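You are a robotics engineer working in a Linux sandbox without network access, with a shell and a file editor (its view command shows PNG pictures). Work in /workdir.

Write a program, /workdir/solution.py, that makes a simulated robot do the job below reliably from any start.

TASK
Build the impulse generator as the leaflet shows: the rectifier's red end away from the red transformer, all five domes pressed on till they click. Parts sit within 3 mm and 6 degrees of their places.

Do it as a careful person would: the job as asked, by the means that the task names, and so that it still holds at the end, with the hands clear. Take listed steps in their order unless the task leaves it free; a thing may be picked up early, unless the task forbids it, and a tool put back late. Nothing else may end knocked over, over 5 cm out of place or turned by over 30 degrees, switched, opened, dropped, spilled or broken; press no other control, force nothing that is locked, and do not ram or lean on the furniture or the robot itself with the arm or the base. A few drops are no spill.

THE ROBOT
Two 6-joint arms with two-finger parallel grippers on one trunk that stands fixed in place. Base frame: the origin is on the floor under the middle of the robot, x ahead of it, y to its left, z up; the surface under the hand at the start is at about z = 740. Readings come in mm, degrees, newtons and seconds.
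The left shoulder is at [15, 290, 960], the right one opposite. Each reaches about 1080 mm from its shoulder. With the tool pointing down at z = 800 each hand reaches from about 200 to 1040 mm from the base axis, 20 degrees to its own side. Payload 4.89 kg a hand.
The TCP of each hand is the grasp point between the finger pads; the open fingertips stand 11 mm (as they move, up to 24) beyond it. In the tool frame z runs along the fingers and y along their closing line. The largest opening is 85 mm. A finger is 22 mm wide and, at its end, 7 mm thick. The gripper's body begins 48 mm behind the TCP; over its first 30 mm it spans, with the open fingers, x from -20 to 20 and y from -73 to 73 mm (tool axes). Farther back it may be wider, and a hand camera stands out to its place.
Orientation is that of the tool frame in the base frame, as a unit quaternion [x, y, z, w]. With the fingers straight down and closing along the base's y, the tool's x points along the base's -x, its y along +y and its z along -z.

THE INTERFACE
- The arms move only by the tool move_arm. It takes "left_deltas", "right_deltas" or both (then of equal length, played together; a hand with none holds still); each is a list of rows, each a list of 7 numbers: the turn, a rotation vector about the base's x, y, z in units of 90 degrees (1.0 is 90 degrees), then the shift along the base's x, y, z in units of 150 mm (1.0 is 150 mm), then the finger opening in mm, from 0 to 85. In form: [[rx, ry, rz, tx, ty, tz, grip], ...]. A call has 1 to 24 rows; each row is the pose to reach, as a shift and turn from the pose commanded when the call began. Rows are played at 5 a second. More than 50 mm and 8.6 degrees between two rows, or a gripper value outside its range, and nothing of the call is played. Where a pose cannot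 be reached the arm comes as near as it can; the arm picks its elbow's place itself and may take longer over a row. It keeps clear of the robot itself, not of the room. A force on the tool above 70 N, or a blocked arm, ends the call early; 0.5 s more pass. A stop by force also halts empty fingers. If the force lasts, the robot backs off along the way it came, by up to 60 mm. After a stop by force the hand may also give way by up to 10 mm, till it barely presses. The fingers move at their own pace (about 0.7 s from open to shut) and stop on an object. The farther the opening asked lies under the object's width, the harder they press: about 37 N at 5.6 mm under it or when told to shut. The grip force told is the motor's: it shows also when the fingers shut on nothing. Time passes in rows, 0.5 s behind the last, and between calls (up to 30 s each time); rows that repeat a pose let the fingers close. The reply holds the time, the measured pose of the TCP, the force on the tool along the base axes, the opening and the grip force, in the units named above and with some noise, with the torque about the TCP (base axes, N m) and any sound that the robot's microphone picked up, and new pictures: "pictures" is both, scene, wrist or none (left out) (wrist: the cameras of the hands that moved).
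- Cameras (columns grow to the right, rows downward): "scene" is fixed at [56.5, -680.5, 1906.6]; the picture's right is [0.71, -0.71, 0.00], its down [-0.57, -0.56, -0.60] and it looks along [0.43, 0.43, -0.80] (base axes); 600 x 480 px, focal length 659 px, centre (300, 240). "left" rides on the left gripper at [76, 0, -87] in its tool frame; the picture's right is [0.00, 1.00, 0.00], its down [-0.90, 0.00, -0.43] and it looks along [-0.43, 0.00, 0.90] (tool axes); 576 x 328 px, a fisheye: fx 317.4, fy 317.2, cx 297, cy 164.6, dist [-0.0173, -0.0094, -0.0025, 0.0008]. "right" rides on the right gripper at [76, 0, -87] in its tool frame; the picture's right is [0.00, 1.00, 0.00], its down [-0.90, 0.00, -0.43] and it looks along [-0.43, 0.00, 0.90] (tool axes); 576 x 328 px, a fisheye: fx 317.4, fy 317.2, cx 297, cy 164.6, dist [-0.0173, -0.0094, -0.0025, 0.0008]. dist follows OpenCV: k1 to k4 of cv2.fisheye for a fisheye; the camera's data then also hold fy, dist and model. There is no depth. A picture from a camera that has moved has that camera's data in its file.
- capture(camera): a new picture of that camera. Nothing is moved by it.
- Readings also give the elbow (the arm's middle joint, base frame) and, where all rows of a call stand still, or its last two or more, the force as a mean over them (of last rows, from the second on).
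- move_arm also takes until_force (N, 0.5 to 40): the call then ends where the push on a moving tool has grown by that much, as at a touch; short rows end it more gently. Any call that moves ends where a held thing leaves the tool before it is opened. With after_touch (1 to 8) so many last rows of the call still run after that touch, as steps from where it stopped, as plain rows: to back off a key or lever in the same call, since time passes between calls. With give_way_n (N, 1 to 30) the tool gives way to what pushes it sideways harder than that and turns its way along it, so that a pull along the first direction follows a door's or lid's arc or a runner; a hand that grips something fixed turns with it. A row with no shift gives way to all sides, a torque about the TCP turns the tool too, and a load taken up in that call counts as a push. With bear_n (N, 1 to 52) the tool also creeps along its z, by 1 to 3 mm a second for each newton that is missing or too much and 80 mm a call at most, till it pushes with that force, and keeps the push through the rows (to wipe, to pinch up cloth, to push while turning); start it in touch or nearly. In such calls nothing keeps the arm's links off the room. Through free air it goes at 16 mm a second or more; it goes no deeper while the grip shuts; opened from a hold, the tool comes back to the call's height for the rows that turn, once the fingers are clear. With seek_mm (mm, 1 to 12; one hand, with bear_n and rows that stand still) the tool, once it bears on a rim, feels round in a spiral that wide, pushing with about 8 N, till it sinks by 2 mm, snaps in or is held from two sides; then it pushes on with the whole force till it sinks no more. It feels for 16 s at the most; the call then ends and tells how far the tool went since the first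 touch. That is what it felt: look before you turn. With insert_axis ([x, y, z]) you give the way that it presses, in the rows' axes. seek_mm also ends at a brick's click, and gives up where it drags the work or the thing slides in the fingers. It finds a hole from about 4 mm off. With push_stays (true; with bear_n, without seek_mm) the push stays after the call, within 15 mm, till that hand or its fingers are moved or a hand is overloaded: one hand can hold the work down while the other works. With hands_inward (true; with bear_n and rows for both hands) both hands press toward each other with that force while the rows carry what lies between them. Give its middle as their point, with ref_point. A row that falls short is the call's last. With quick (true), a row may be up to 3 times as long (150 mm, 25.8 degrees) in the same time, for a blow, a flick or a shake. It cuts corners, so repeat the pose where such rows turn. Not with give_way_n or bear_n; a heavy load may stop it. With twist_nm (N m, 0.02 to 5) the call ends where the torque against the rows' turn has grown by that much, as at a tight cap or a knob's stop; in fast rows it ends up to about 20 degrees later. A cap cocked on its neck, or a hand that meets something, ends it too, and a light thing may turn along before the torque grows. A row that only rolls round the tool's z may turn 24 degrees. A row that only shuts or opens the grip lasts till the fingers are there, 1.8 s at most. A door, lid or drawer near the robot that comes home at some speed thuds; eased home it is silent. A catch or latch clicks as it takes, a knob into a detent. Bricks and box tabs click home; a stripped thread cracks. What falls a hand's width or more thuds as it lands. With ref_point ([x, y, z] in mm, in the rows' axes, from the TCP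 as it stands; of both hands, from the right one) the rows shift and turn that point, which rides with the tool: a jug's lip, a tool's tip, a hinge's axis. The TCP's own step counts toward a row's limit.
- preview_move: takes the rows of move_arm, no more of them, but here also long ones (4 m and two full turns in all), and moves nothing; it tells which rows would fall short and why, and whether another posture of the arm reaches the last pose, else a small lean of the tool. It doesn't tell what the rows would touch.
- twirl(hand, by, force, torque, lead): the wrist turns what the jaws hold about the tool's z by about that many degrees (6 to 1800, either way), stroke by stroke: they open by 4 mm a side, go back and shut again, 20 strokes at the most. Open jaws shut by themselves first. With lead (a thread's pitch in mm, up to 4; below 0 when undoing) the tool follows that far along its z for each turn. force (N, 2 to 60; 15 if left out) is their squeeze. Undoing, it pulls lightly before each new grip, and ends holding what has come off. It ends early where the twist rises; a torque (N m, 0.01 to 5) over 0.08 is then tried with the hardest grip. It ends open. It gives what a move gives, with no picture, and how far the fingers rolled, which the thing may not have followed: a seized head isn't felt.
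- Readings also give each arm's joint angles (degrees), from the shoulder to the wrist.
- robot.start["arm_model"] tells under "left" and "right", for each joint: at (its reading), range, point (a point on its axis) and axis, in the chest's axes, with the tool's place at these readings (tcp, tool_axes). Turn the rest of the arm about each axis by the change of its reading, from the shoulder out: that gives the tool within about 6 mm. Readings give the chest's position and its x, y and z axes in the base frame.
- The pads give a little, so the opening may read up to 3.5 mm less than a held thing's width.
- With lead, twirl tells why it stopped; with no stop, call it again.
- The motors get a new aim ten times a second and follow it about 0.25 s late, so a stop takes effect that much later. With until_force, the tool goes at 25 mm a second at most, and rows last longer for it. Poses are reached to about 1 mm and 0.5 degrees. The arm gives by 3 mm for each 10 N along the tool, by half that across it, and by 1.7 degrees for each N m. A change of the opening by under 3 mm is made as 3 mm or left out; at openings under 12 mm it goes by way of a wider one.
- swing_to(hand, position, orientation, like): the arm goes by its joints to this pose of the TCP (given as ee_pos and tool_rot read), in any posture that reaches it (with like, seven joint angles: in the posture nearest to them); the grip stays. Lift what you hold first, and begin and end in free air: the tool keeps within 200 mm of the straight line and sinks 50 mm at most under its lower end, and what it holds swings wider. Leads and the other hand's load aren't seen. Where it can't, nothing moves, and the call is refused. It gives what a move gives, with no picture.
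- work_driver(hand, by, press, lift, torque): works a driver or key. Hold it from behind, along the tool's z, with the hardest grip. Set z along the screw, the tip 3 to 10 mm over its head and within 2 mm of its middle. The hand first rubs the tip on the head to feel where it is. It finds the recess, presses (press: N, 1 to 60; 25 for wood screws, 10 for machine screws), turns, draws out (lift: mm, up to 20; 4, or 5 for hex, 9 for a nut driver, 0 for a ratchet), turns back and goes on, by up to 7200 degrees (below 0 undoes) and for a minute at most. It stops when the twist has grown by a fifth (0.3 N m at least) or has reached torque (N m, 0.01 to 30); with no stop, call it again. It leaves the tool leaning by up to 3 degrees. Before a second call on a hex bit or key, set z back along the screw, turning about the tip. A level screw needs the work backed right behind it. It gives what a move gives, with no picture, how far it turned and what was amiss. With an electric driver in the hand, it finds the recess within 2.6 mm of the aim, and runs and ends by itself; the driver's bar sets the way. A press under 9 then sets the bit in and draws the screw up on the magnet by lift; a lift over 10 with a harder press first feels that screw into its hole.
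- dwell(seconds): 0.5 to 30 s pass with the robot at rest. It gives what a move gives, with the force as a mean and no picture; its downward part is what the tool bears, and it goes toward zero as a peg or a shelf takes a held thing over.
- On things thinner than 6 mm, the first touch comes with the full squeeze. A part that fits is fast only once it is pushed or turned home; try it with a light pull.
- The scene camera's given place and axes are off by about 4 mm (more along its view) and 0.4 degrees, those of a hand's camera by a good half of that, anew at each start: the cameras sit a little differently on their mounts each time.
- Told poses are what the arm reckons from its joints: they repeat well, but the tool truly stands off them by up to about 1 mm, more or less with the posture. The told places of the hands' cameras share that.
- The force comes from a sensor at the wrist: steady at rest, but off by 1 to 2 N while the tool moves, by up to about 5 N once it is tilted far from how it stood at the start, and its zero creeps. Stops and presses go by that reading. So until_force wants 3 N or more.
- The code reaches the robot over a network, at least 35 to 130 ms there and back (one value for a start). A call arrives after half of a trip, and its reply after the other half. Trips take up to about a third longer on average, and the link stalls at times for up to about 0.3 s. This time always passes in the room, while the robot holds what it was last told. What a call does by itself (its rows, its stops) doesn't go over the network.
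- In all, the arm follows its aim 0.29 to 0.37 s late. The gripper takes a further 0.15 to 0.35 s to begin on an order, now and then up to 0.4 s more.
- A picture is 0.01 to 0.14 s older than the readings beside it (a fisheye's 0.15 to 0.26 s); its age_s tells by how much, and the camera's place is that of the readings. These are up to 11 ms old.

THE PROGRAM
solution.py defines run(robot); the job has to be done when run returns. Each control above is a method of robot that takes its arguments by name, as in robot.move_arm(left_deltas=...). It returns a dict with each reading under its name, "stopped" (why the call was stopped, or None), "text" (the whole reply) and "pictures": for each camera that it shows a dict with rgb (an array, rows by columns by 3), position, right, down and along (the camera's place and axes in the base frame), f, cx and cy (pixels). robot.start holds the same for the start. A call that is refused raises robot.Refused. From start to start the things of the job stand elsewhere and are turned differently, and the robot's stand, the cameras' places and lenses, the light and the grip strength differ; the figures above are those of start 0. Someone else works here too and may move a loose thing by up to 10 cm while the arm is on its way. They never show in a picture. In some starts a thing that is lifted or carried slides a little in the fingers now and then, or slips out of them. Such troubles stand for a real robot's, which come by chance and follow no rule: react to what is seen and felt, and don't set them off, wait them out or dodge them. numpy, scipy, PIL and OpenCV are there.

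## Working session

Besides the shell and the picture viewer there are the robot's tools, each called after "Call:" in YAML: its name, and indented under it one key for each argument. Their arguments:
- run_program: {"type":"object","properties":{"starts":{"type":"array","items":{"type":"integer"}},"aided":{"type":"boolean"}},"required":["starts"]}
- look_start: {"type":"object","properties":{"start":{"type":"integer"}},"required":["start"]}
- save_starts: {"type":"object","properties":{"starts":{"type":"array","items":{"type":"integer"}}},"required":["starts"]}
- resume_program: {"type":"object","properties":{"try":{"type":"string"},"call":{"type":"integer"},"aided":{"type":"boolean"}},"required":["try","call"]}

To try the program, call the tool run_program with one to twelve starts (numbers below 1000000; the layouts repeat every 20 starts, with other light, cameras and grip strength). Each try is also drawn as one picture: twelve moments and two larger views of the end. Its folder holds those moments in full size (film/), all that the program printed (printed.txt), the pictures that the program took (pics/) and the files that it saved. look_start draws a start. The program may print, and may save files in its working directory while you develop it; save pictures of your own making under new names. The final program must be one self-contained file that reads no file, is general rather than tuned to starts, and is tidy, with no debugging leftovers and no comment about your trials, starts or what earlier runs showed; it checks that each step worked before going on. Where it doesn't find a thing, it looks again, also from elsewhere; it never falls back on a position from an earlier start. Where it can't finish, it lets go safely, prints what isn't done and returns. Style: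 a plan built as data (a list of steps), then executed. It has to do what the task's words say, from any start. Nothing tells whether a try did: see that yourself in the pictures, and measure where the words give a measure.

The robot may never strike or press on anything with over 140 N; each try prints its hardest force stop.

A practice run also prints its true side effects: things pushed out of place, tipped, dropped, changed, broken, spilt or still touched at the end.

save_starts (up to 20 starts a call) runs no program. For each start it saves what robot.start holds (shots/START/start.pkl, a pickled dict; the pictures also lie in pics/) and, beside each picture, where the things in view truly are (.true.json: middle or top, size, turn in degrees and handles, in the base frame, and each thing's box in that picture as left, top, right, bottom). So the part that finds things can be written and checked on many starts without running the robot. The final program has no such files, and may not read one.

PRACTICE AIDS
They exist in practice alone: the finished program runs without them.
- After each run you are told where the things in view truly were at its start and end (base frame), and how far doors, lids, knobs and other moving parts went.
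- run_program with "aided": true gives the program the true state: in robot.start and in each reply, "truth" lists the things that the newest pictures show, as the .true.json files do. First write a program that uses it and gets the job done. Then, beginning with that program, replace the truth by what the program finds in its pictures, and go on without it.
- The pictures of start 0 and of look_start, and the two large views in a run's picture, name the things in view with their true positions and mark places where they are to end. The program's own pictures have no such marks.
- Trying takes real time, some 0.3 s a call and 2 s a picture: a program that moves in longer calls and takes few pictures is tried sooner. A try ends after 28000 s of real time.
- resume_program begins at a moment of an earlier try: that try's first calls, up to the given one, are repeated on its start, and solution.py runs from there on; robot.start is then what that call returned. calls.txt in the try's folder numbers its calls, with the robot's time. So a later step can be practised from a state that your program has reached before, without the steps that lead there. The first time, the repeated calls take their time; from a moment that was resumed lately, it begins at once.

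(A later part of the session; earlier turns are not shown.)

View /workdir/pics/m412.png

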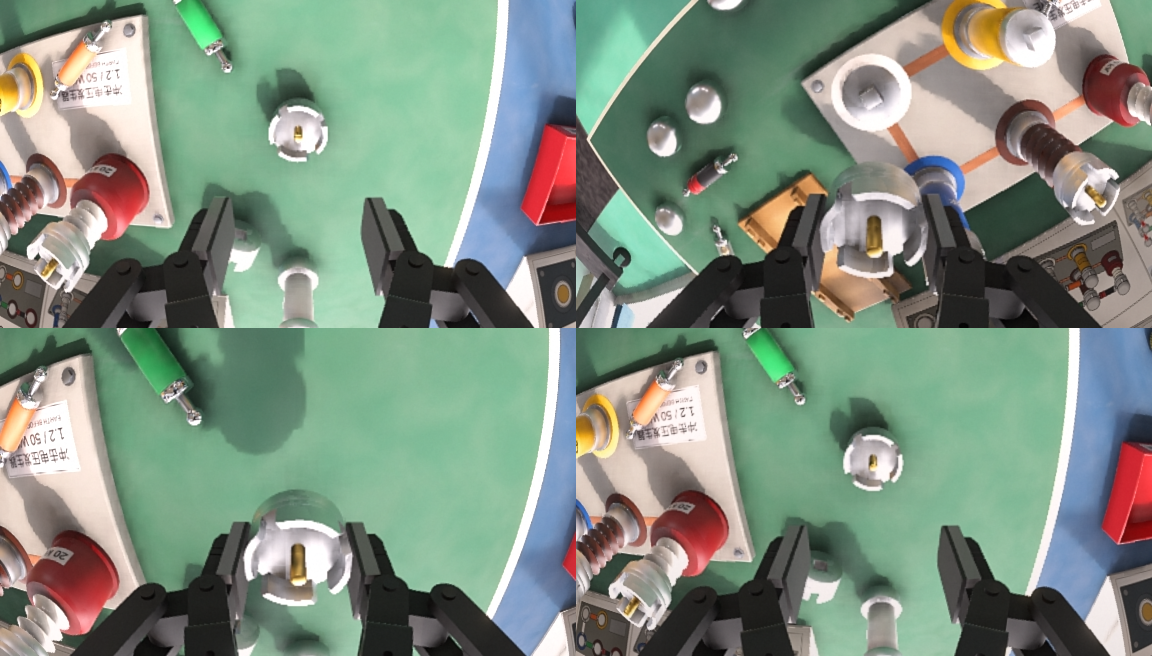

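Call:
run_program:
  starts: [412,414,415,416,417,418,419,422]

```text
start 412: the program ran to its end; ended at 1617 s after 657 calls; force stops 0; side effects: none; picture: runs/026_start412/film.png
truly, at the start (base frame, mm): support insulator middle [783.0, 51.0, 787.0], turned 34.0 degrees; blue capacitor middle [755.0, 259.0, 787.0], turned 171.0 degrees; tail resistor middle [833.0, 298.0, 787.0], turned 64.0 degrees; yellow capacitor middle [616.0, 388.0, 787.0], turned -178.0 degrees; connecting cup middle [590.0, 274.0, 757.0], turned -96.0 degrees; connecting cup middle [499.0, 245.0, 757.0], turned -12.0 degrees; connecting cup middle [683.0, 240.0, 757.0], turned -130.0 degrees; connecting cup middle [463.0, 9.0, 757.0], turned -44.0 degrees; connecting cup middle [512.0, 141.0, 757.0], turned -172.0 degrees; rectifier stick middle [568.0, -279.0, 749.0], turned -91.0 degrees; green resistor middle [601.0, -170.0, 749.0], turned -174.0 degrees; spark gap tube middle [664.0, -68.0, 763.0], turned 61.0 degrees; orange resistor middle [640.0, 21.0, 765.0], turned 179.0 degrees; corona dome middle [579.0, -374.0, 752.0], turned 132.0 degrees; corona dome middle [735.0, -342.0, 752.0], turned -108.0 degrees; corona dome middle [443.0, -146.0, 752.0], turned -46.0 degrees
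truly, at the end (base frame, mm): support insulator middle [695.0, 10.0, 807.0], turned -1.0 degrees; blue capacitor middle [695.0, -95.0, 807.0], turned 178.0 degrees; tail resistor middle [590.0, -95.0, 807.0], turned -1.0 degrees; yellow capacitor middle [590.0, 10.0, 807.0], turned 179.0 degrees; connecting cup middle [590.0, 10.0, 862.0], turned 180.0 degrees; connecting cup middle [695.0, 114.0, 862.0], turned 1.0 degrees; connecting cup middle [590.0, -95.0, 862.0], turned 178.0 degrees; connecting cup middle [695.0, -95.0, 862.0], turned -90.0 degrees; connecting cup middle [695.0, 9.0, 862.0], turned 180.0 degrees; rectifier stick middle [696.0, 62.0, 864.0], turned -90.0 degrees; green resistor middle [695.0, -43.0, 864.0], turned -90.0 degrees; spark gap tube middle [643.0, -96.0, 864.0], turned 0.0 degrees; orange resistor middle [591.0, -42.0, 864.0], turned -90.0 degrees; corona dome middle [590.0, -95.0, 883.0], turned 162.0 degrees; corona dome middle [590.0, 10.0, 883.0], turned -78.0 degrees; corona dome middle [695.0, 114.0, 883.0], turned -17.0 degrees
fit the support insulator at brown: the right arm was stopped: stopped in row 7 (right hand): the held thing left the tool; the commanded pose is now the measured one
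fit the connecting cup at brown: the left arm was stopped: stopped in row 18 (left hand): the held thing left the tool; the commanded pose is now the measured one
fit the spark gap tube at blue and white: the left arm was stopped: stopped in row 17 (left hand): the held thing left the tool; the commanded pose is now the measured one
The impulse generator is built.

start 414: the program ran to its end; ended at 1353 s after 560 calls; force stops 0; side effects: none; picture: runs/026_start414/film.png
truly, at the start (base frame, mm): support insulator middle [824.0, 133.0, 787.0], turned -92.0 degrees; blue capacitor middle [825.0, 474.0, 787.0], turned 13.0 degrees; tail resistor middle [892.0, 354.0, 787.0], turned -107.0 degrees; yellow capacitor middle [770.0, 279.0, 787.0], turned 14.0 degrees; connecting cup middle [551.0, 26.0, 757.0], turned -114.0 degrees; connecting cup middle [550.0, 259.0, 757.0], turned 34.0 degrees; connecting cup middle [807.0, 374.0, 757.0], turned -141.0 degrees; connecting cup middle [683.0, 264.0, 757.0], turned 170.0 degrees; connecting cup middle [554.0, 117.0, 757.0], turned -140.0 degrees; rectifier stick middle [532.0, -334.0, 749.0], turned -55.0 degrees; green resistor middle [674.0, -33.0, 763.0], turned -87.0 degrees; spark gap tube middle [703.0, 49.0, 763.0], turned 110.0 degrees; orange resistor middle [561.0, -167.0, 749.0], turned 1.0 degrees; corona dome middle [716.0, -295.0, 752.0], turned 150.0 degrees; corona dome middle [933.0, -314.0, 752.0], turned -73.0 degrees; corona dome middle [616.0, -335.0, 752.0], turned -112.0 degrees
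truly, at the end (base frame, mm): support insulator middle [745.0, 60.0, 807.0], turned -88.0 degrees; blue capacitor middle [745.0, -45.0, 807.0], turned 0.0 degrees; tail resistor middle [640.0, -45.0, 807.0], turned -90.0 degrees; yellow capacitor middle [640.0, 60.0, 807.0], turned 1.0 degrees; connecting cup middle [745.0, 165.0, 862.0], turned -90.0 degrees; connecting cup middle [745.0, 60.0, 862.0], turned 0.0 degrees; connecting cup middle [640.0, -45.0, 862.0], turned 180.0 degrees; connecting cup middle [640.0, 60.0, 862.0], turned -180.0 degrees; connecting cup middle [745.0, -45.0, 862.0], turned 180.0 degrees; rectifier stick middle [746.0, 112.0, 864.0], turned -90.0 degrees; green resistor middle [746.0, 7.0, 864.0], turned 90.0 degrees; spark gap tube middle [694.0, -46.0, 864.0], turned 180.0 degrees; orange resistor middle [641.0, 8.0, 864.0], turned 90.0 degrees; corona dome middle [640.0, -45.0, 883.0], turned 179.0 degrees; corona dome middle [640.0, 60.0, 883.0], turned -26.0 degrees; corona dome middle [745.0, -45.0, 883.0], turned -82.0 degrees
fit the support insulator at brown: the left arm was stopped: stopped in row 5 (left hand): the held thing left the tool; the commanded pose is now the measured one
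fit the support insulator at brown: the left arm was stopped: stopped in row 6 (left hand): the held thing left the tool; the commanded pose is now the measured one
The impulse generator is built.

start 415: the program ran to its end; ended at 1119 s after 486 calls; force stops 0; side effects: none; picture: runs/026_start415/film.png
truly, at the start (base frame, mm): support insulator middle [888.0, 219.0, 787.0], turned 77.0 degrees; blue capacitor middle [870.0, 326.0, 787.0], turned 123.0 degrees; tail resistor middle [794.0, 143.0, 787.0], turned -30.0 degrees; yellow capacitor middle [573.0, 141.0, 787.0], turned 87.0 degrees; connecting cup middle [604.0, 205.0, 757.0], turned 171.0 degrees; connecting cup middle [526.0, -42.0, 757.0], turned 91.0 degrees; connecting cup middle [537.0, -107.0, 757.0], turned 154.0 degrees; connecting cup middle [694.0, 125.0, 757.0], turned -91.0 degrees; connecting cup middle [541.0, 329.0, 757.0], turned -89.0 degrees; rectifier stick middle [572.0, -211.0, 753.0], turned -33.0 degrees; green resistor middle [683.0, -99.0, 763.0], turned 70.0 degrees; spark gap tube middle [601.0, -281.0, 749.0], turned 61.0 degrees; orange resistor middle [878.0, -402.0, 749.0], turned 100.0 degrees; corona dome middle [530.0, -399.0, 752.0], turned -85.0 degrees; corona dome middle [756.0, -458.0, 752.0], turned -3.0 degrees; corona dome middle [523.0, -472.0, 752.0], turned 75.0 degrees
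truly, at the end (base frame, mm): support insulator middle [745.0, -90.0, 807.0], turned 90.0 degrees; blue capacitor middle [745.0, -195.0, 807.0], turned 92.0 degrees; tail resistor middle [640.0, -195.0, 807.0], turned -91.0 degrees; yellow capacitor middle [640.0, -90.0, 807.0], turned 90.0 degrees; connecting cup middle [640.0, -195.0, 862.0], turned 179.0 degrees; connecting cup middle [745.0, 15.0, 862.0], turned 93.0 degrees; connecting cup middle [745.0, -90.0, 862.0], turned 180.0 degrees; connecting cup middle [745.0, -195.0, 862.0], turned -90.0 degrees; connecting cup middle [640.0, -90.0, 862.0], turned -91.0 degrees; rectifier stick middle [746.0, -38.0, 864.0], turned -91.0 degrees; green resistor middle [746.0, -142.0, 864.0], turned -90.0 degrees; spark gap tube middle [692.0, -195.0, 864.0], turned 0.0 degrees; orange resistor middle [641.0, -142.0, 864.0], turned -90.0 degrees; corona dome middle [745.0, -90.0, 883.0], turned -26.0 degrees; corona dome middle [640.0, -90.0, 883.0], turned 57.0 degrees; corona dome middle [745.0, 15.0, 883.0], turned 115.0 degrees
fit the connecting cup at white: the connecting cup is not where it was
The impulse generator is built.

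start 416: the program ran to its end; ended at 1617 s after 657 calls; force stops 0; side effects: none; picture: runs/026_start416/film.png
truly, at the start (base frame, mm): support insulator middle [587.0, 403.0, 787.0], turned -161.0 degrees; blue capacitor middle [479.0, 309.0, 787.0], turned 133.0 degrees; tail resistor middle [679.0, 292.0, 787.0], turned 153.0 degrees; yellow capacitor middle [643.0, 215.0, 787.0], turned -120.0 degrees; connecting cup middle [464.0, 233.0, 757.0], turned -1.0 degrees; connecting cup middle [674.0, 409.0, 757.0], turned 66.0 degrees; connecting cup middle [732.0, 18.0, 757.0], turned -37.0 degrees; connecting cup middle [440.0, 431.0, 757.0], turned 130.0 degrees; connecting cup middle [456.0, 155.0, 757.0], turned -168.0 degrees; rectifier stick middle [428.0, -251.0, 749.0], turned 71.0 degrees; green resistor middle [431.0, 0.0, 749.0], turned -163.0 degrees; spark gap tube middle [629.0, -135.0, 763.0], turned -25.0 degrees; orange resistor middle [424.0, -74.0, 749.0], turned 146.0 degrees; corona dome middle [752.0, -350.0, 752.0], turned 24.0 degrees; corona dome middle [668.0, -351.0, 752.0], turned 128.0 degrees; corona dome middle [547.0, -379.0, 752.0], turned -121.0 degrees
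truly, at the end (base frame, mm): support insulator middle [645.0, 10.0, 807.0], turned -180.0 degrees; blue capacitor middle [645.0, -95.0, 807.0], turned 89.0 degrees; tail resistor middle [540.0, -95.0, 807.0], turned -91.0 degrees; yellow capacitor middle [540.0, 10.0, 807.0], turned 178.0 degrees; connecting cup middle [645.0, -95.0, 862.0], turned 1.0 degrees; connecting cup middle [540.0, -95.0, 862.0], turned 1.0 degrees; connecting cup middle [540.0, 10.0, 862.0], turned -90.0 degrees; connecting cup middle [645.0, 115.0, 862.0], turned 90.0 degrees; connecting cup middle [645.0, 10.0, 862.0], turned 180.0 degrees; rectifier stick middle [646.0, 62.0, 864.0], turned -90.0 degrees; green resistor middle [645.0, -42.0, 864.0], turned -90.0 degrees; spark gap tube middle [592.0, -95.0, 864.0], turned 0.0 degrees; orange resistor middle [540.0, -43.0, 864.0], turned 90.0 degrees; corona dome middle [540.0, -95.0, 883.0], turned 54.0 degrees; corona dome middle [645.0, -95.0, 883.0], turned 159.0 degrees; corona dome middle [645.0, 10.0, 883.0], turned -41.0 degrees
fit the blue capacitor at blue: the left arm was stopped: stopped in row 5 (left hand): the held thing left the tool; the commanded pose is now the measured one
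fit the tail resistor at white: the left arm was stopped: stopped in row 22 (left hand): the held thing left the tool; the commanded pose is now the measured one
fit the rectifier stick at red and brown: the left arm was stopped: stopped in row 12 (left hand): the held thing left the tool; the commanded pose is now the measured one
fit the corona dome at blue: the right arm was stopped: stopped in row 5 (right hand): the held thing left the tool; the commanded pose is now the measured one
The impulse generator is built.

start 417: the program ran to its end; ended at 1146 s after 493 calls; force stops 0; side effects: none; picture: runs/026_start417/film.png
truly, at the start (base frame, mm): support insulator middle [538.0, 75.0, 787.0], turned -65.0 degrees; blue capacitor middle [928.0, 373.0, 787.0], turned 3.0 degrees; tail resistor middle [520.0, 363.0, 787.0], turned -151.0 degrees; yellow capacitor middle [620.0, 194.0, 787.0], turned 8.0 degrees; connecting cup middle [833.0, 268.0, 757.0], turned -116.0 degrees; connecting cup middle [535.0, 187.0, 757.0], turned 61.0 degrees; connecting cup middle [642.0, 296.0, 757.0], turned -149.0 degrees; connecting cup middle [733.0, 292.0, 757.0], turned -22.0 degrees; connecting cup middle [690.0, 372.0, 757.0], turned -18.0 degrees; rectifier stick middle [585.0, -79.0, 758.0], turned -26.0 degrees; green resistor middle [509.0, -190.0, 749.0], turned 107.0 degrees; spark gap tube middle [763.0, -77.0, 763.0], turned -178.0 degrees; orange resistor middle [894.0, -288.0, 749.0], turned -163.0 degrees; corona dome middle [808.0, -396.0, 752.0], turned -35.0 degrees; corona dome middle [543.0, -354.0, 752.0], turned -81.0 degrees; corona dome middle [622.0, -424.0, 752.0], turned 76.0 degrees
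truly, at the end (base frame, mm): support insulator middle [745.0, -40.0, 807.0], turned -89.0 degrees; blue capacitor middle [745.0, -145.0, 807.0], turned -1.0 degrees; tail resistor middle [640.0, -145.0, 807.0], turned 180.0 degrees; yellow capacitor middle [640.0, -40.0, 807.0], turned -1.0 degrees; connecting cup middle [640.0, -40.0, 862.0], turned -179.0 degrees; connecting cup middle [745.0, -40.0, 862.0], turned 1.0 degrees; connecting cup middle [745.0, 65.0, 862.0], turned 179.0 degrees; connecting cup middle [640.0, -145.0, 862.0], turned -90.0 degrees; connecting cup middle [745.0, -145.0, 862.0], turned -90.0 degrees; rectifier stick middle [745.0, 11.0, 864.0], turned -90.0 degrees; green resistor middle [746.0, -93.0, 864.0], turned 90.0 degrees; spark gap tube middle [692.0, -145.0, 864.0], turned 180.0 degrees; orange resistor middle [641.0, -93.0, 864.0], turned -90.0 degrees; corona dome middle [640.0, -40.0, 883.0], turned 15.0 degrees; corona dome middle [745.0, 65.0, 883.0], turned -42.0 degrees; corona dome middle [745.0, -145.0, 883.0], turned 96.0 degrees
fit the connecting cup at brown: the fingers missed the connecting cup
The impulse generator is built.

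start 418: the program ran to its end; ended at 1372 s after 581 calls; force stops 0; side effects: none; picture: runs/026_start418/film.png
truly, at the start (base frame, mm): support insulator middle [753.0, 386.0, 787.0], turned -131.0 degrees; blue capacitor middle [383.0, 402.0, 787.0], turned 29.0 degrees; tail resistor middle [588.0, 340.0, 787.0], turned 52.0 degrees; yellow capacitor middle [675.0, 338.0, 787.0], turned -100.0 degrees; connecting cup middle [453.0, 268.0, 757.0], turned 154.0 degrees; connecting cup middle [476.0, 387.0, 757.0], turned -30.0 degrees; connecting cup middle [462.0, 183.0, 757.0], turned 28.0 degrees; connecting cup middle [373.0, 78.0, 757.0], turned -113.0 degrees; connecting cup middle [392.0, 153.0, 757.0], turned -100.0 degrees; rectifier stick middle [532.0, 98.0, 763.0], turned -134.0 degrees; green resistor middle [521.0, -23.0, 763.0], turned 84.0 degrees; spark gap tube middle [417.0, -14.0, 749.0], turned 80.0 degrees; orange resistor middle [735.0, -306.0, 749.0], turned 18.0 degrees; corona dome middle [374.0, -123.0, 752.0], turned -116.0 degrees; corona dome middle [828.0, -264.0, 752.0], turned 88.0 degrees; corona dome middle [490.0, -360.0, 752.0], turned 138.0 degrees
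truly, at the end (base frame, mm): support insulator middle [595.0, 10.0, 807.0], turned -180.0 degrees; blue capacitor middle [595.0, -95.0, 807.0], turned -1.0 degrees; tail resistor middle [490.0, -95.0, 807.0], turned 0.0 degrees; yellow capacitor middle [490.0, 10.0, 807.0], turned 179.0 degrees; connecting cup middle [490.0, -95.0, 862.0], turned 89.0 degrees; connecting cup middle [595.0, 9.0, 862.0], turned -90.0 degrees; connecting cup middle [490.0, 10.0, 862.0], turned 0.0 degrees; connecting cup middle [595.0, -96.0, 862.0], turned -92.0 degrees; connecting cup middle [595.0, 115.0, 862.0], turned -90.0 degrees; rectifier stick middle [596.0, 63.0, 864.0], turned -90.0 degrees; green resistor middle [596.0, -43.0, 864.0], turned 90.0 degrees; spark gap tube middle [542.0, -95.0, 864.0], turned 0.0 degrees; orange resistor middle [490.0, -43.0, 864.0], turned 90.0 degrees; corona dome middle [595.0, -96.0, 883.0], turned -116.0 degrees; corona dome middle [490.0, 10.0, 883.0], turned 128.0 degrees; corona dome middle [595.0, 9.0, 883.0], turned -152.0 degrees
fit the connecting cup at white: the left arm was stopped: stopped in row 5 (left hand): the held thing left the tool; the commanded pose is now the measured one
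fit the green resistor at brown and blue: the right arm was stopped: stopped in row 5 (right hand): the held thing left the tool; the commanded pose is now the measured one
The impulse generator is built.

start 419: the program ran to its end; ended at 1228 s after 531 calls; force stops 0; side effects: none; picture: runs/026_start419/film.png
truly, at the start (base frame, mm): support insulator middle [790.0, 198.0, 787.0], turned -53.0 degrees; blue capacitor middle [1003.0, 304.0, 787.0], turned 119.0 degrees; tail resistor middle [583.0, 210.0, 787.0], turned -133.0 degrees; yellow capacitor middle [874.0, 192.0, 787.0], turned 140.0 degrees; connecting cup middle [646.0, 334.0, 757.0], turned 88.0 degrees; connecting cup middle [698.0, 171.0, 757.0], turned 154.0 degrees; connecting cup middle [962.0, 185.0, 757.0], turned -86.0 degrees; connecting cup middle [596.0, -25.0, 757.0], turned -163.0 degrees; connecting cup middle [845.0, 302.0, 757.0], turned 135.0 degrees; rectifier stick middle [796.0, 1.0, 763.0], turned 9.0 degrees; green resistor middle [865.0, -116.0, 749.0], turned 79.0 degrees; spark gap tube middle [699.0, -222.0, 749.0], turned -3.0 degrees; orange resistor middle [571.0, -100.0, 749.0], turned 171.0 degrees; corona dome middle [906.0, -403.0, 752.0], turned -18.0 degrees; corona dome middle [736.0, -398.0, 752.0], turned 95.0 degrees; corona dome middle [661.0, -422.0, 752.0], turned 27.0 degrees
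truly, at the end (base frame, mm): support insulator middle [795.0, -40.0, 807.0], turned -90.0 degrees; blue capacitor middle [795.0, -145.0, 807.0], turned 90.0 degrees; tail resistor middle [690.0, -145.0, 807.0], turned -178.0 degrees; yellow capacitor middle [690.0, -40.0, 807.0], turned 90.0 degrees; connecting cup middle [795.0, 65.0, 862.0], turned 89.0 degrees; connecting cup middle [795.0, -145.0, 862.0], turned 89.0 degrees; connecting cup middle [690.0, -40.0, 862.0], turned -91.0 degrees; connecting cup middle [796.0, -40.0, 862.0], turned 180.0 degrees; connecting cup middle [690.0, -145.0, 862.0], turned 91.0 degrees; rectifier stick middle [795.0, 13.0, 864.0], turned -90.0 degrees; green resistor middle [796.0, -92.0, 864.0], turned 90.0 degrees; spark gap tube middle [743.0, -145.0, 864.0], turned 0.0 degrees; orange resistor middle [690.0, -92.0, 864.0], turned 90.0 degrees; corona dome middle [690.0, -40.0, 883.0], turned 12.0 degrees; corona dome middle [690.0, -145.0, 883.0], turned 115.0 degrees; corona dome middle [795.0, -145.0, 883.0], turned 47.0 degrees
fit the orange resistor at white and yellow: the fingers missed the orange resistor
The impulse generator is built.

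start 422: the program ran to its end; ended at 1289 s after 535 calls; force stops 0; side effects: none; picture: runs/026_start422/film.png
truly, at the start (base frame, mm): support insulator middle [504.0, 311.0, 787.0], turned 62.0 degrees; blue capacitor middle [546.0, 224.0, 787.0], turned -112.0 degrees; tail resistor middle [434.0, 206.0, 787.0], turned 126.0 degrees; yellow capacitor middle [740.0, 367.0, 787.0], turned 41.0 degrees; connecting cup middle [443.0, -43.0, 757.0], turned 25.0 degrees; connecting cup middle [543.0, 146.0, 757.0], turned 143.0 degrees; connecting cup middle [691.0, 267.0, 757.0], turned -93.0 degrees; connecting cup middle [772.0, 206.0, 757.0], turned -53.0 degrees; connecting cup middle [433.0, 295.0, 757.0], turned -6.0 degrees; rectifier stick middle [582.0, -233.0, 763.0], turned 137.0 degrees; green resistor middle [421.0, -250.0, 749.0], turned 77.0 degrees; spark gap tube middle [509.0, -141.0, 763.0], turned -31.0 degrees; orange resistor middle [658.0, -478.0, 749.0], turned -84.0 degrees; corona dome middle [875.0, -417.0, 752.0], turned -32.0 degrees; corona dome middle [497.0, -449.0, 752.0], turned 172.0 degrees; corona dome middle [799.0, -433.0, 752.0], turned -127.0 degrees
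truly, at the end (base frame, mm): support insulator middle [645.0, -90.0, 807.0], turned 1.0 degrees; blue capacitor middle [645.0, -195.0, 807.0], turned 179.0 degrees; tail resistor middle [540.0, -195.0, 807.0], turned 90.0 degrees; yellow capacitor middle [540.0, -90.0, 807.0], turned 1.0 degrees; connecting cup middle [645.0, 15.0, 862.0], turned 0.0 degrees; connecting cup middle [645.0, -195.0, 862.0], turned 92.0 degrees; connecting cup middle [540.0, -90.0, 862.0], turned -90.0 degrees; connecting cup middle [645.0, -90.0, 862.0], turned -90.0 degrees; connecting cup middle [540.0, -195.0, 862.0], turned -91.0 degrees; rectifier stick middle [645.0, -37.0, 864.0], turned -90.0 degrees; green resistor middle [645.0, -143.0, 864.0], turned 90.0 degrees; spark gap tube middle [593.0, -195.0, 864.0], turned 0.0 degrees; orange resistor middle [540.0, -143.0, 864.0], turned 91.0 degrees; corona dome middle [540.0, -90.0, 883.0], turned -82.0 degrees; corona dome middle [645.0, -90.0, 883.0], turned -108.0 degrees; corona dome middle [540.0, -195.0, 883.0], turned -96.0 degrees
fit the connecting cup at brown: the left arm was stopped: stopped in row 7 (left hand): the held thing left the tool; the commanded pose is now the measured one
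The impulse generator is built.
```

Call:
run_program:
  starts: [420,421,423,424,425,426,427,428]

```text
start 420: the program ran to its end; ended at 1349 s after 541 calls; force stops 0; side effects: none; picture: runs/027_start420/film.png
truly, at the start (base frame, mm): support insulator middle [746.0, 159.0, 787.0], turned 122.0 degrees; blue capacitor middle [521.0, 191.0, 787.0], turned 29.0 degrees; tail resistor middle [785.0, 236.0, 787.0], turned -88.0 degrees; yellow capacitor middle [821.0, 334.0, 787.0], turned -12.0 degrees; connecting cup middle [657.0, 86.0, 757.0], turned -98.0 degrees; connecting cup middle [558.0, 105.0, 757.0], turned 65.0 degrees; connecting cup middle [896.0, 207.0, 757.0], turned -145.0 degrees; connecting cup middle [589.0, 311.0, 757.0], turned 171.0 degrees; connecting cup middle [650.0, 186.0, 757.0], turned -57.0 degrees; rectifier stick middle [505.0, -324.0, 749.0], turned -87.0 degrees; green resistor middle [559.0, -26.0, 749.0], turned 64.0 degrees; spark gap tube middle [775.0, -233.0, 763.0], turned 170.0 degrees; orange resistor middle [611.0, -371.0, 749.0], turned -90.0 degrees; corona dome middle [708.0, -454.0, 752.0], turned 74.0 degrees; corona dome middle [549.0, -463.0, 752.0], turned 107.0 degrees; corona dome middle [584.0, -269.0, 752.0], turned 155.0 degrees
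truly, at the end (base frame, mm): support insulator middle [745.0, -90.0, 807.0], turned 91.0 degrees; blue capacitor middle [745.0, -195.0, 807.0], turned 0.0 degrees; tail resistor middle [640.0, -195.0, 807.0], turned -89.0 degrees; yellow capacitor middle [640.0, -90.0, 807.0], turned -89.0 degrees; connecting cup middle [745.0, -195.0, 862.0], turned -179.0 degrees; connecting cup middle [745.0, -90.0, 862.0], turned 0.0 degrees; connecting cup middle [640.0, -90.0, 862.0], turned 180.0 degrees; connecting cup middle [640.0, -195.0, 862.0], turned 90.0 degrees; connecting cup middle [745.0, 15.0, 862.0], turned -89.0 degrees; rectifier stick middle [746.0, -38.0, 864.0], turned -90.0 degrees; green resistor middle [746.0, -143.0, 864.0], turned 90.0 degrees; spark gap tube middle [693.0, -195.0, 864.0], turned 180.0 degrees; orange resistor middle [640.0, -142.0, 864.0], turned 90.0 degrees; corona dome middle [745.0, -195.0, 883.0], turned 134.0 degrees; corona dome middle [745.0, 15.0, 883.0], turned 146.0 degrees; corona dome middle [640.0, -195.0, 883.0], turned 145.0 degrees
fit the green resistor at brown and blue: the fingers missed the green resistor
fit the corona dome at yellow: the right arm was stopped: stopped in row 24 (right hand): the held thing left the tool; the commanded pose is now the measured one
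The impulse generator is built.

start 421: the program ran to its end; ended at 1356 s after 539 calls; force stops 0; side effects: none; picture: runs/027_start421/film.png
truly, at the start (base frame, mm): support insulator middle [844.0, -94.0, 787.0], turned 37.0 degrees; blue capacitor middle [951.0, 158.0, 787.0], turned 50.0 degrees; tail resistor middle [521.0, 214.0, 787.0], turned -70.0 degrees; yellow capacitor middle [782.0, 41.0, 787.0], turned -127.0 degrees; connecting cup middle [764.0, 192.0, 757.0], turned 77.0 degrees; connecting cup middle [662.0, 143.0, 757.0], turned -26.0 degrees; connecting cup middle [534.0, 51.0, 757.0], turned 47.0 degrees; connecting cup middle [565.0, 141.0, 757.0], turned 97.0 degrees; connecting cup middle [661.0, 61.0, 757.0], turned 153.0 degrees; rectifier stick middle [768.0, -535.0, 749.0], turned 70.0 degrees; green resistor middle [638.0, -554.0, 749.0], turned -30.0 degrees; spark gap tube middle [557.0, -386.0, 749.0], turned -131.0 degrees; orange resistor middle [696.0, -239.0, 763.0], turned -78.0 degrees; corona dome middle [882.0, -486.0, 752.0], turned 2.0 degrees; corona dome middle [831.0, -255.0, 752.0], turned -140.0 degrees; corona dome middle [893.0, -418.0, 752.0], turned -12.0 degrees
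truly, at the end (base frame, mm): support insulator middle [745.0, -140.0, 807.0], turned 2.0 degrees; blue capacitor middle [745.0, -245.0, 807.0], turned 90.0 degrees; tail resistor middle [640.0, -245.0, 807.0], turned -89.0 degrees; yellow capacitor middle [640.0, -140.0, 807.0], turned -179.0 degrees; connecting cup middle [640.0, -140.0, 862.0], turned 89.0 degrees; connecting cup middle [640.0, -245.0, 862.0], turned -91.0 degrees; connecting cup middle [745.0, -140.0, 862.0], turned 0.0 degrees; connecting cup middle [745.0, -35.0, 862.0], turned 90.0 degrees; connecting cup middle [746.0, -245.0, 862.0], turned 90.0 degrees; rectifier stick middle [745.0, -87.0, 864.0], turned -90.0 degrees; green resistor middle [746.0, -193.0, 864.0], turned 90.0 degrees; spark gap tube middle [693.0, -246.0, 864.0], turned -180.0 degrees; orange resistor middle [640.0, -192.0, 864.0], turned 90.0 degrees; corona dome middle [746.0, -245.0, 883.0], turned 42.0 degrees; corona dome middle [640.0, -140.0, 883.0], turned 180.0 degrees; corona dome middle [640.0, -245.0, 883.0], turned 7.0 degrees
fit the connecting cup at blue: the fingers missed the connecting cup
fit the orange resistor at white and yellow: the right arm was stopped: stopped in row 10 (right hand): the held thing left the tool; the commanded pose is now the measured one
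The impulse generator is built.

start 423: the program ran to its end; ended at 4079 s after 1522 calls; force stops 0; side effects: none; picture: runs/027_start423/film.png
truly, at the start (base frame, mm): support insulator middle [548.0, 124.0, 787.0], turned 92.0 degrees; blue capacitor middle [579.0, 249.0, 787.0], turned -101.0 degrees; tail resistor middle [373.0, 24.0, 787.0], turned -76.0 degrees; yellow capacitor middle [438.0, 184.0, 787.0], turned 108.0 degrees; connecting cup middle [389.0, -194.0, 757.0], turned 170.0 degrees; connecting cup middle [649.0, 53.0, 757.0], turned 167.0 degrees; connecting cup middle [477.0, 61.0, 757.0], turned 94.0 degrees; connecting cup middle [656.0, 175.0, 757.0], turned 109.0 degrees; connecting cup middle [457.0, 275.0, 757.0], turned -115.0 degrees; rectifier stick middle [553.0, -277.0, 763.0], turned 110.0 degrees; green resistor middle [624.0, -107.0, 763.0], turned 113.0 degrees; spark gap tube middle [555.0, -547.0, 749.0], turned -166.0 degrees; orange resistor middle [449.0, -405.0, 749.0], turned 88.0 degrees; corona dome middle [448.0, -514.0, 752.0], turned -37.0 degrees; corona dome middle [823.0, -453.0, 752.0], turned -84.0 degrees; corona dome middle [394.0, -363.0, 752.0], turned -143.0 degrees
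truly, at the end (base frame, mm): support insulator middle [595.0, -140.0, 807.0], turned 88.0 degrees; blue capacitor middle [595.0, -245.0, 807.0], turned -180.0 degrees; tail resistor middle [490.0, -245.0, 807.0], turned -90.0 degrees; yellow capacitor middle [490.0, -140.0, 807.0], turned 91.0 degrees; connecting cup middle [595.0, -35.0, 862.0], turned -180.0 degrees; connecting cup middle [490.0, -245.0, 862.0], turned 89.0 degrees; connecting cup middle [595.0, -140.0, 862.0], turned 89.0 degrees; connecting cup middle [595.0, -246.0, 862.0], turned 90.0 degrees; connecting cup middle [490.0, -140.0, 862.0], turned -179.0 degrees; rectifier stick middle [596.0, -87.0, 864.0], turned -90.0 degrees; green resistor middle [595.0, -193.0, 864.0], turned 90.0 degrees; spark gap tube middle [543.0, -246.0, 864.0], turned -180.0 degrees; orange resistor middle [491.0, -193.0, 864.0], turned -90.0 degrees; corona dome middle [595.0, -35.0, 883.0], turned 12.0 degrees; corona dome middle [595.0, -140.0, 883.0], turned -134.0 degrees; corona dome middle [595.0, -246.0, 883.0], turned -153.0 degrees
fit the yellow capacitor at yellow: the yellow capacitor does not go home
fit the yellow capacitor at yellow: the yellow capacitor does not go home
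fit the connecting cup at yellow: no connecting cup is to be seen
fit the connecting cup at yellow: the connecting cup is not to be seen in the fingers
fit the corona dome at brown: the corona dome is not where it was
fit the corona dome at brown: the corona dome is not where it was
fit the corona dome at brown: the corona dome is not where it was
fit the corona dome at yellow: the corona dome cannot be gripped
fit the corona dome at yellow: the corona dome cannot be gripped
fit the corona dome at yellow: the corona dome is not where it was
fit the corona dome at yellow: the corona dome cannot be gripped
fit the corona dome at yellow: the corona dome cannot be gripped
fit the corona dome at yellow: the corona dome cannot be gripped
fit the corona dome at yellow: the corona dome cannot be gripped
fit the corona dome at yellow: the corona dome cannot be gripped
fit the corona dome at yellow: the corona dome cannot be gripped
fit the corona dome at yellow: the corona dome cannot be gripped
Stopping: the step was tried ten times. Not done:
  fit the corona dome at yellow
  press the corona dome at yellow

start 424: the program ran to its end; ended at 1331 s after 552 calls; force stops 0; side effects: none; picture: runs/027_start424/film.png
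truly, at the start (base frame, mm): support insulator middle [812.0, 6.0, 787.0], turned -128.0 degrees; blue capacitor middle [672.0, 390.0, 787.0], turned 129.0 degrees; tail resistor middle [556.0, 209.0, 787.0], turned 38.0 degrees; yellow capacitor middle [576.0, 24.0, 787.0], turned 146.0 degrees; connecting cup middle [558.0, -54.0, 757.0], turned 99.0 degrees; connecting cup middle [542.0, 120.0, 757.0], turned -143.0 degrees; connecting cup middle [779.0, 223.0, 757.0], turned -13.0 degrees; connecting cup middle [563.0, 321.0, 757.0], turned 96.0 degrees; connecting cup middle [667.0, 248.0, 757.0], turned -36.0 degrees; rectifier stick middle [718.0, -160.0, 749.0], turned -8.0 degrees; green resistor middle [663.0, -326.0, 749.0], turned 178.0 degrees; spark gap tube middle [794.0, -246.0, 766.0], turned -90.0 degrees; orange resistor middle [692.0, -45.0, 763.0], turned 78.0 degrees; corona dome middle [803.0, -350.0, 752.0], turned -140.0 degrees; corona dome middle [572.0, -196.0, 752.0], turned 110.0 degrees; corona dome middle [531.0, -295.0, 752.0], turned -161.0 degrees
truly, at the end (base frame, mm): support insulator middle [745.0, 10.0, 807.0], turned -90.0 degrees; blue capacitor middle [745.0, -95.0, 807.0], turned 90.0 degrees; tail resistor middle [640.0, -95.0, 807.0], turned -1.0 degrees; yellow capacitor middle [640.0, 10.0, 807.0], turned -179.0 degrees; connecting cup middle [745.0, 10.0, 862.0], turned 90.0 degrees; connecting cup middle [745.0, -95.0, 862.0], turned -179.0 degrees; connecting cup middle [640.0, 10.0, 862.0], turned 0.0 degrees; connecting cup middle [745.0, 114.0, 862.0], turned 90.0 degrees; connecting cup middle [640.0, -95.0, 862.0], turned -90.0 degrees; rectifier stick middle [745.0, 62.0, 864.0], turned -90.0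 degrees; green resistor middle [745.0, -42.0, 864.0], turned -90.0 degrees; spark gap tube middle [693.0, -95.0, 864.0], turned -180.0 degrees; orange resistor middle [640.0, -43.0, 864.0], turned 90.0 degrees; corona dome middle [640.0, -95.0, 883.0], turned -109.0 degrees; corona dome middle [745.0, 114.0, 883.0], turned 140.0 degrees; corona dome middle [745.0, -95.0, 883.0], turned -141.0 degrees
fit the connecting cup at brown: the fingers missed the connecting cup
fit the corona dome at brown: the right arm was stopped: stopped in row 7 (right hand): the held thing left the tool; the commanded pose is now the measured one
The impulse generator is built.

start 425: the program ran to its end; ended at 1138 s after 487 calls; force stops 0; side effects: none; picture: runs/027_start425/film.png
truly, at the start (base frame, mm): support insulator middle [465.0, 179.0, 787.0], turned 154.0 degrees; blue capacitor middle [630.0, 176.0, 787.0], turned -110.0 degrees; tail resistor middle [603.0, 303.0, 787.0], turned 171.0 degrees; yellow capacitor middle [602.0, 89.0, 787.0], turned 32.0 degrees; connecting cup middle [373.0, 0.0, 757.0], turned 175.0 degrees; connecting cup middle [732.0, 207.0, 757.0], turned -19.0 degrees; connecting cup middle [436.0, 286.0, 757.0], turned -167.0 degrees; connecting cup middle [358.0, 141.0, 757.0], turned -178.0 degrees; connecting cup middle [545.0, 185.0, 757.0], turned 85.0 degrees; rectifier stick middle [653.0, -61.0, 759.0], turned -163.0 degrees; green resistor middle [519.0, -235.0, 763.0], turned -20.0 degrees; spark gap tube middle [616.0, -464.0, 749.0], turned -23.0 degrees; orange resistor middle [408.0, -300.0, 749.0], turned -47.0 degrees; corona dome middle [434.0, -385.0, 752.0], turned 155.0 degrees; corona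 dome middle [751.0, -385.0, 752.0], turned -17.0 degrees; corona dome middle [397.0, -460.0, 752.0], turned -93.0 degrees
truly, at the end (base frame, mm): support insulator middle [595.0, -90.0, 807.0], turned 91.0 degrees; blue capacitor middle [595.0, -195.0, 807.0], turned -179.0 degrees; tail resistor middle [490.0, -195.0, 807.0], turned 89.0 degrees; yellow capacitor middle [490.0, -90.0, 807.0], turned 0.0 degrees; connecting cup middle [595.0, -90.0, 862.0], turned 179.0 degrees; connecting cup middle [490.0, -90.0, 862.0], turned -89.0 degrees; connecting cup middle [490.0, -196.0, 862.0], turned 179.0 degrees; connecting cup middle [595.0, 15.0, 862.0], turned -180.0 degrees; connecting cup middle [595.0, -195.0, 862.0], turned 91.0 degrees; rectifier stick middle [596.0, -38.0, 864.0], turned -90.0 degrees; green resistor middle [596.0, -142.0, 864.0], turned 90.0 degrees; spark gap tube middle [543.0, -196.0, 864.0], turned 0.0 degrees; orange resistor middle [491.0, -143.0, 864.0], turned 90.0 degrees; corona dome middle [595.0, 15.0, 883.0], turned -150.0 degrees; corona dome middle [490.0, -196.0, 883.0], turned 42.0 degrees; corona dome middle [490.0, -90.0, 883.0], turned -43.0 degrees
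The impulse generator is built.

start 426: the program ran to its end; ended at 1091 s after 468 calls; force stops 0; side effects: none; picture: runs/027_start426/film.png
truly, at the start (base frame, mm): support insulator middle [488.0, 161.0, 787.0], turned 30.0 degrees; blue capacitor middle [640.0, 449.0, 787.0], turned -174.0 degrees; tail resistor middle [835.0, 403.0, 787.0], turned 110.0 degrees; yellow capacitor middle [774.0, 239.0, 787.0], turned -21.0 degrees; connecting cup middle [567.0, 390.0, 757.0], turned 129.0 degrees; connecting cup middle [656.0, 354.0, 757.0], turned 51.0 degrees; connecting cup middle [491.0, 282.0, 757.0], turned 9.0 degrees; connecting cup middle [480.0, 94.0, 757.0], turned -93.0 degrees; connecting cup middle [577.0, 239.0, 757.0], turned -121.0 degrees; rectifier stick middle [476.0, -68.0, 749.0], turned 113.0 degrees; green resistor middle [560.0, -228.0, 749.0], turned 82.0 degrees; spark gap tube middle [657.0, -134.0, 763.0], turned -124.0 degrees; orange resistor middle [734.0, -70.0, 763.0], turned 121.0 degrees; corona dome middle [793.0, -373.0, 752.0], turned -85.0 degrees; corona dome middle [505.0, -395.0, 752.0], turned 29.0 degrees; corona dome middle [608.0, -373.0, 752.0], turned 164.0 degrees
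truly, at the end (base frame, mm): support insulator middle [695.0, 10.0, 807.0], turned 1.0 degrees; blue capacitor middle [695.0, -96.0, 807.0], turned 180.0 degrees; tail resistor middle [590.0, -95.0, 807.0], turned 90.0 degrees; yellow capacitor middle [590.0, 10.0, 807.0], turned 2.0 degrees; connecting cup middle [695.0, 9.0, 862.0], turned 90.0 degrees; connecting cup middle [590.0, -96.0, 862.0], turned 0.0 degrees; connecting cup middle [695.0, 115.0, 862.0], turned 0.0 degrees; connecting cup middle [695.0, -96.0, 862.0], turned -90.0 degrees; connecting cup middle [590.0, 10.0, 862.0], turned -179.0 degrees; rectifier stick middle [695.0, 62.0, 864.0], turned -90.0 degrees; green resistor middle [695.0, -44.0, 864.0], turned 90.0 degrees; spark gap tube middle [642.0, -96.0, 864.0], turned 180.0 degrees; orange resistor middle [590.0, -43.0, 864.0], turned 89.0 degrees; corona dome middle [590.0, -96.0, 883.0], turned -55.0 degrees; corona dome middle [695.0, 115.0, 883.0], turned 69.0 degrees; corona dome middle [695.0, -96.0, 883.0], turned -166.0 degrees
The impulse generator is built.

start 427: the program ran to its end; ended at 1134 s after 470 calls; force stops 0; side effects: none; picture: runs/027_start427/film.png
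truly, at the start (base frame, mm): support insulator middle [568.0, 271.0, 787.0], turned 155.0 degrees; blue capacitor middle [768.0, 475.0, 787.0], turned -128.0 degrees; tail resistor middle [575.0, 469.0, 787.0], turned -24.0 degrees; yellow capacitor middle [480.0, 489.0, 787.0], turned -76.0 degrees; connecting cup middle [760.0, 306.0, 757.0], turned -33.0 degrees; connecting cup middle [682.0, 268.0, 757.0], turned 74.0 degrees; connecting cup middle [444.0, 52.0, 757.0], turned 177.0 degrees; connecting cup middle [410.0, 304.0, 757.0], turned 144.0 degrees; connecting cup middle [512.0, 402.0, 757.0], turned 15.0 degrees; rectifier stick middle [649.0, -122.0, 749.0], turned 175.0 degrees; green resistor middle [558.0, -291.0, 749.0], turned 144.0 degrees; spark gap tube middle [721.0, 98.0, 749.0], turned -56.0 degrees; orange resistor middle [710.0, -264.0, 749.0], turned -180.0 degrees; corona dome middle [441.0, -137.0, 752.0], turned 16.0 degrees; corona dome middle [831.0, -275.0, 752.0], turned 81.0 degrees; corona dome middle [449.0, -208.0, 752.0], turned 170.0 degrees
truly, at the end (base frame, mm): support insulator middle [645.0, 60.0, 807.0], turned 90.0 degrees; blue capacitor middle [645.0, -45.0, 807.0], turned 180.0 degrees; tail resistor middle [540.0, -45.0, 807.0], turned -90.0 degrees; yellow capacitor middle [540.0, 60.0, 807.0], turned -90.0 degrees; connecting cup middle [540.0, 60.0, 862.0], turned -1.0 degrees; connecting cup middle [540.0, -45.0, 862.0], turned 0.0 degrees; connecting cup middle [645.0, 60.0, 862.0], turned 180.0 degrees; connecting cup middle [645.0, -45.0, 862.0], turned 90.0 degrees; connecting cup middle [645.0, 165.0, 862.0], turned 0.0 degrees; rectifier stick middle [646.0, 113.0, 864.0], turned -90.0 degrees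; green resistor middle [645.0, 6.0, 864.0], turned -90.0 degrees; spark gap tube middle [593.0, -46.0, 864.0], turned -180.0 degrees; orange resistor middle [541.0, 8.0, 864.0], turned -90.0 degrees; corona dome middle [645.0, -45.0, 883.0], turned 6.0 degrees; corona dome middle [540.0, 60.0, 883.0], turned 102.0 degrees; corona dome middle [645.0, 60.0, 883.0], turned -140.0 degrees
The impulse generator is built.

start 428: the program ran to its end; ended at 1151 s after 502 calls; force stops 0; side effects: none; picture: runs/027_start428/film.png
truly, at the start (base frame, mm): support insulator middle [808.0, 219.0, 787.0], turned -57.0 degrees; blue capacitor middle [554.0, 287.0, 787.0], turned -159.0 degrees; tail resistor middle [500.0, 114.0, 787.0], turned -55.0 degrees; yellow capacitor middle [446.0, -32.0, 787.0], turned -105.0 degrees; connecting cup middle [786.0, 145.0, 757.0], turned -109.0 degrees; connecting cup middle [702.0, 146.0, 757.0], turned -128.0 degrees; connecting cup middle [425.0, 125.0, 757.0], turned 28.0 degrees; connecting cup middle [706.0, 72.0, 757.0], turned 13.0 degrees; connecting cup middle [603.0, 159.0, 757.0], turned 148.0 degrees; rectifier stick middle [678.0, -562.0, 749.0], turned 165.0 degrees; green resistor middle [557.0, -205.0, 763.0], turned -175.0 degrees; spark gap tube middle [759.0, -125.0, 749.0], turned 94.0 degrees; orange resistor middle [419.0, -218.0, 749.0], turned 125.0 degrees; corona dome middle [854.0, -445.0, 752.0], turned -35.0 degrees; corona dome middle [506.0, -330.0, 752.0], turned 8.0 degrees; corona dome middle [380.0, -469.0, 752.0], turned 104.0 degrees
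truly, at the end (base frame, mm): support insulator middle [645.0, -140.0, 807.0], turned -89.0 degrees; blue capacitor middle [645.0, -245.0, 807.0], turned 180.0 degrees; tail resistor middle [540.0, -245.0, 807.0], turned -90.0 degrees; yellow capacitor middle [540.0, -140.0, 807.0], turned -92.0 degrees; connecting cup middle [540.0, -140.0, 862.0], turned -89.0 degrees; connecting cup middle [540.0, -245.0, 862.0], turned 180.0 degrees; connecting cup middle [645.0, -35.0, 862.0], turned 3.0 degrees; connecting cup middle [645.0, -140.0, 862.0], turned 1.0 degrees; connecting cup middle [645.0, -245.0, 862.0], turned 90.0 degrees; rectifier stick middle [646.0, -88.0, 864.0], turned -90.0 degrees; green resistor middle [646.0, -193.0, 864.0], turned -90.0 degrees; spark gap tube middle [592.0, -246.0, 864.0], turned 0.0 degrees; orange resistor middle [540.0, -193.0, 864.0], turned 90.0 degrees; corona dome middle [645.0, -245.0, 883.0], turned -5.0 degrees; corona dome middle [540.0, -245.0, 883.0], turned 58.0 degrees; corona dome middle [540.0, -140.0, 883.0], turned 154.0 degrees
fit the connecting cup at red: the fingers missed the connecting cup
The impulse generator is built.
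```

```bash
cd /workdir; cmp solution.py dev/final_d.py && echo same; ls runs/027_start423/pics | grep png | sort -n | tr '\n' ' ' | sed 's/.png//g; s/_left/L/g; s/_right/R/g'
```

```text
same
000L 000R 000_scene 005L 008L 010L 013L 015L 018L 021R 024R 026R 029R 031R 034R 038L 040L 043L 047R 049R 052R 055R 057R 060R 062R 066L 068L 070L 073L 075L 077L 081R 083R 085R 087R 090R 092R 096L 099R 103L 106R 109R 111R 120R 129R 131R 133R 144R 150R 159R 167R 170R 177R 186R 188R 197R 204R 213R 215R 223R 231R 234L 242L 249L 256L 264L 271L 278L 286L 293L 300L 308L 315L 322L 330L 338L 346L 349L 352L 354L 356L 358L 360L 363R 365R 367R 369R 371R 373R 376R 379R 382L 384L 386L 390L 392L 394L 396L 398L 400L 403R 405R 407R 409R 411R 413R 417L 419L 421L 424R 428L 435L 442L 449L 456L 464L 471L 478L 485L 492L 500L 507L 514L 521L 529L 538L 541L 543L 545L 547L 549L 551L 554R 556R 558R 560R 562R 564R 567R 570R 573L 576R 578R 581L 583L 585L 587L 590L 592L 595R 597R 599R 601R 603R 605R 608L 610L 612L 615L 618R 625R 633R 636R 643R 650R 657R 665R 667R 675R 683R 685R 693R 701R 703R 712R 720R 725L 727L 729L 731L 733L 735L 738R 740R 742R 744R 746R 748R 752R 754R 756R 758R 761L 763L 765L 767L 769L 771L 774R 776R 778R 780R 782R 784R 788L 791R 793R 795R 798L 805L 812L 819L 823L 831L 834L 836L 838L 840L 842L 844L 847R 849R 851R 853R 855R 857R 860R 862R 869R 877R 880R 882R 890R 898R 900R 902R 911R 919R 922R 925R 932R 940R 942R 944R 953R 961R 964R 966R 975R 983R 995L 997L 1002L 1004L 1006L 1008L 1010L 1012L 1015R 1017R 1019R 1021R 1023R 1025R 1029L 1031L 1034R 1036R 1039L 1041L 1046L 1048L 1050L 1052L 1054L 1056L 1059R 1061R 1063R 1065R 1067R 1069R 1073R 1075R 1077R 1080L 1082L 1087L 1089L 1091L 1093L 1095L 1097L 1100R 1102R 1104R 1106R 1108R 1110R 1113L 1117R 1119R 1121R 1123R 1125R 1133R 1141R 1151R 1153R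 1160R 1169R 1179R 1181R 1188R 1196R 1209L 1211L 1213L 1215L 1217L 1219L 1222R 1224R 1226R 1228R 1230R 1232R 1236L 1239R 1242L 1247L 1249L 1251L 1253L 1255L 1257L 1260R 1262R 1264R 1266R 1268R 1270R 1273R 1275R 1277R 1281L 1283L 1288L 1290L 1292L 1294L 1296L 1298L 1301R 1303R 1305R 1307R 1309R 1311R 1314R 1316R 1318R 1323L 1325L 1327L 1329L 1331L 1333L 1336R 1338R 1340R 1342R 1345R 1347R 1350L 1352L 1355R 1357R 1362L 1364L 1366L 1368L 1370L 1372L 1375R 1377R 1379R 1381R 1383R 1385R 1388R 1390R 1392R 1395R 1400L 1402L 1404L 1406L 1408L 1410L 1413R 1415R 1417R 1419R 1421R 1423R 1426R 1428R 1430R 1432R 1437L 1439L 1441L 1443L 1445L 1447L 1450R 1452R 1455R 1457R 1459R 1461R 1464R 1467L 1470L 1475L 1477L 1479L 1481L 1483L 1485L 1488R 1490R 1492R 1494R 1496R 1498R 1501R 1504L 1507R 1510R 1513L 1515L 1517L 1519L 1521L 1523L 1526R 1528R 1530R 1532R 1534R 1536R 1539R 1542L 1545R 1547R 1552L 1554L 1556L 1558L 1560L 1562L 1565R 1567R 1569R 1571R 1573R 1575R 1579L 1582L 1585R 
```

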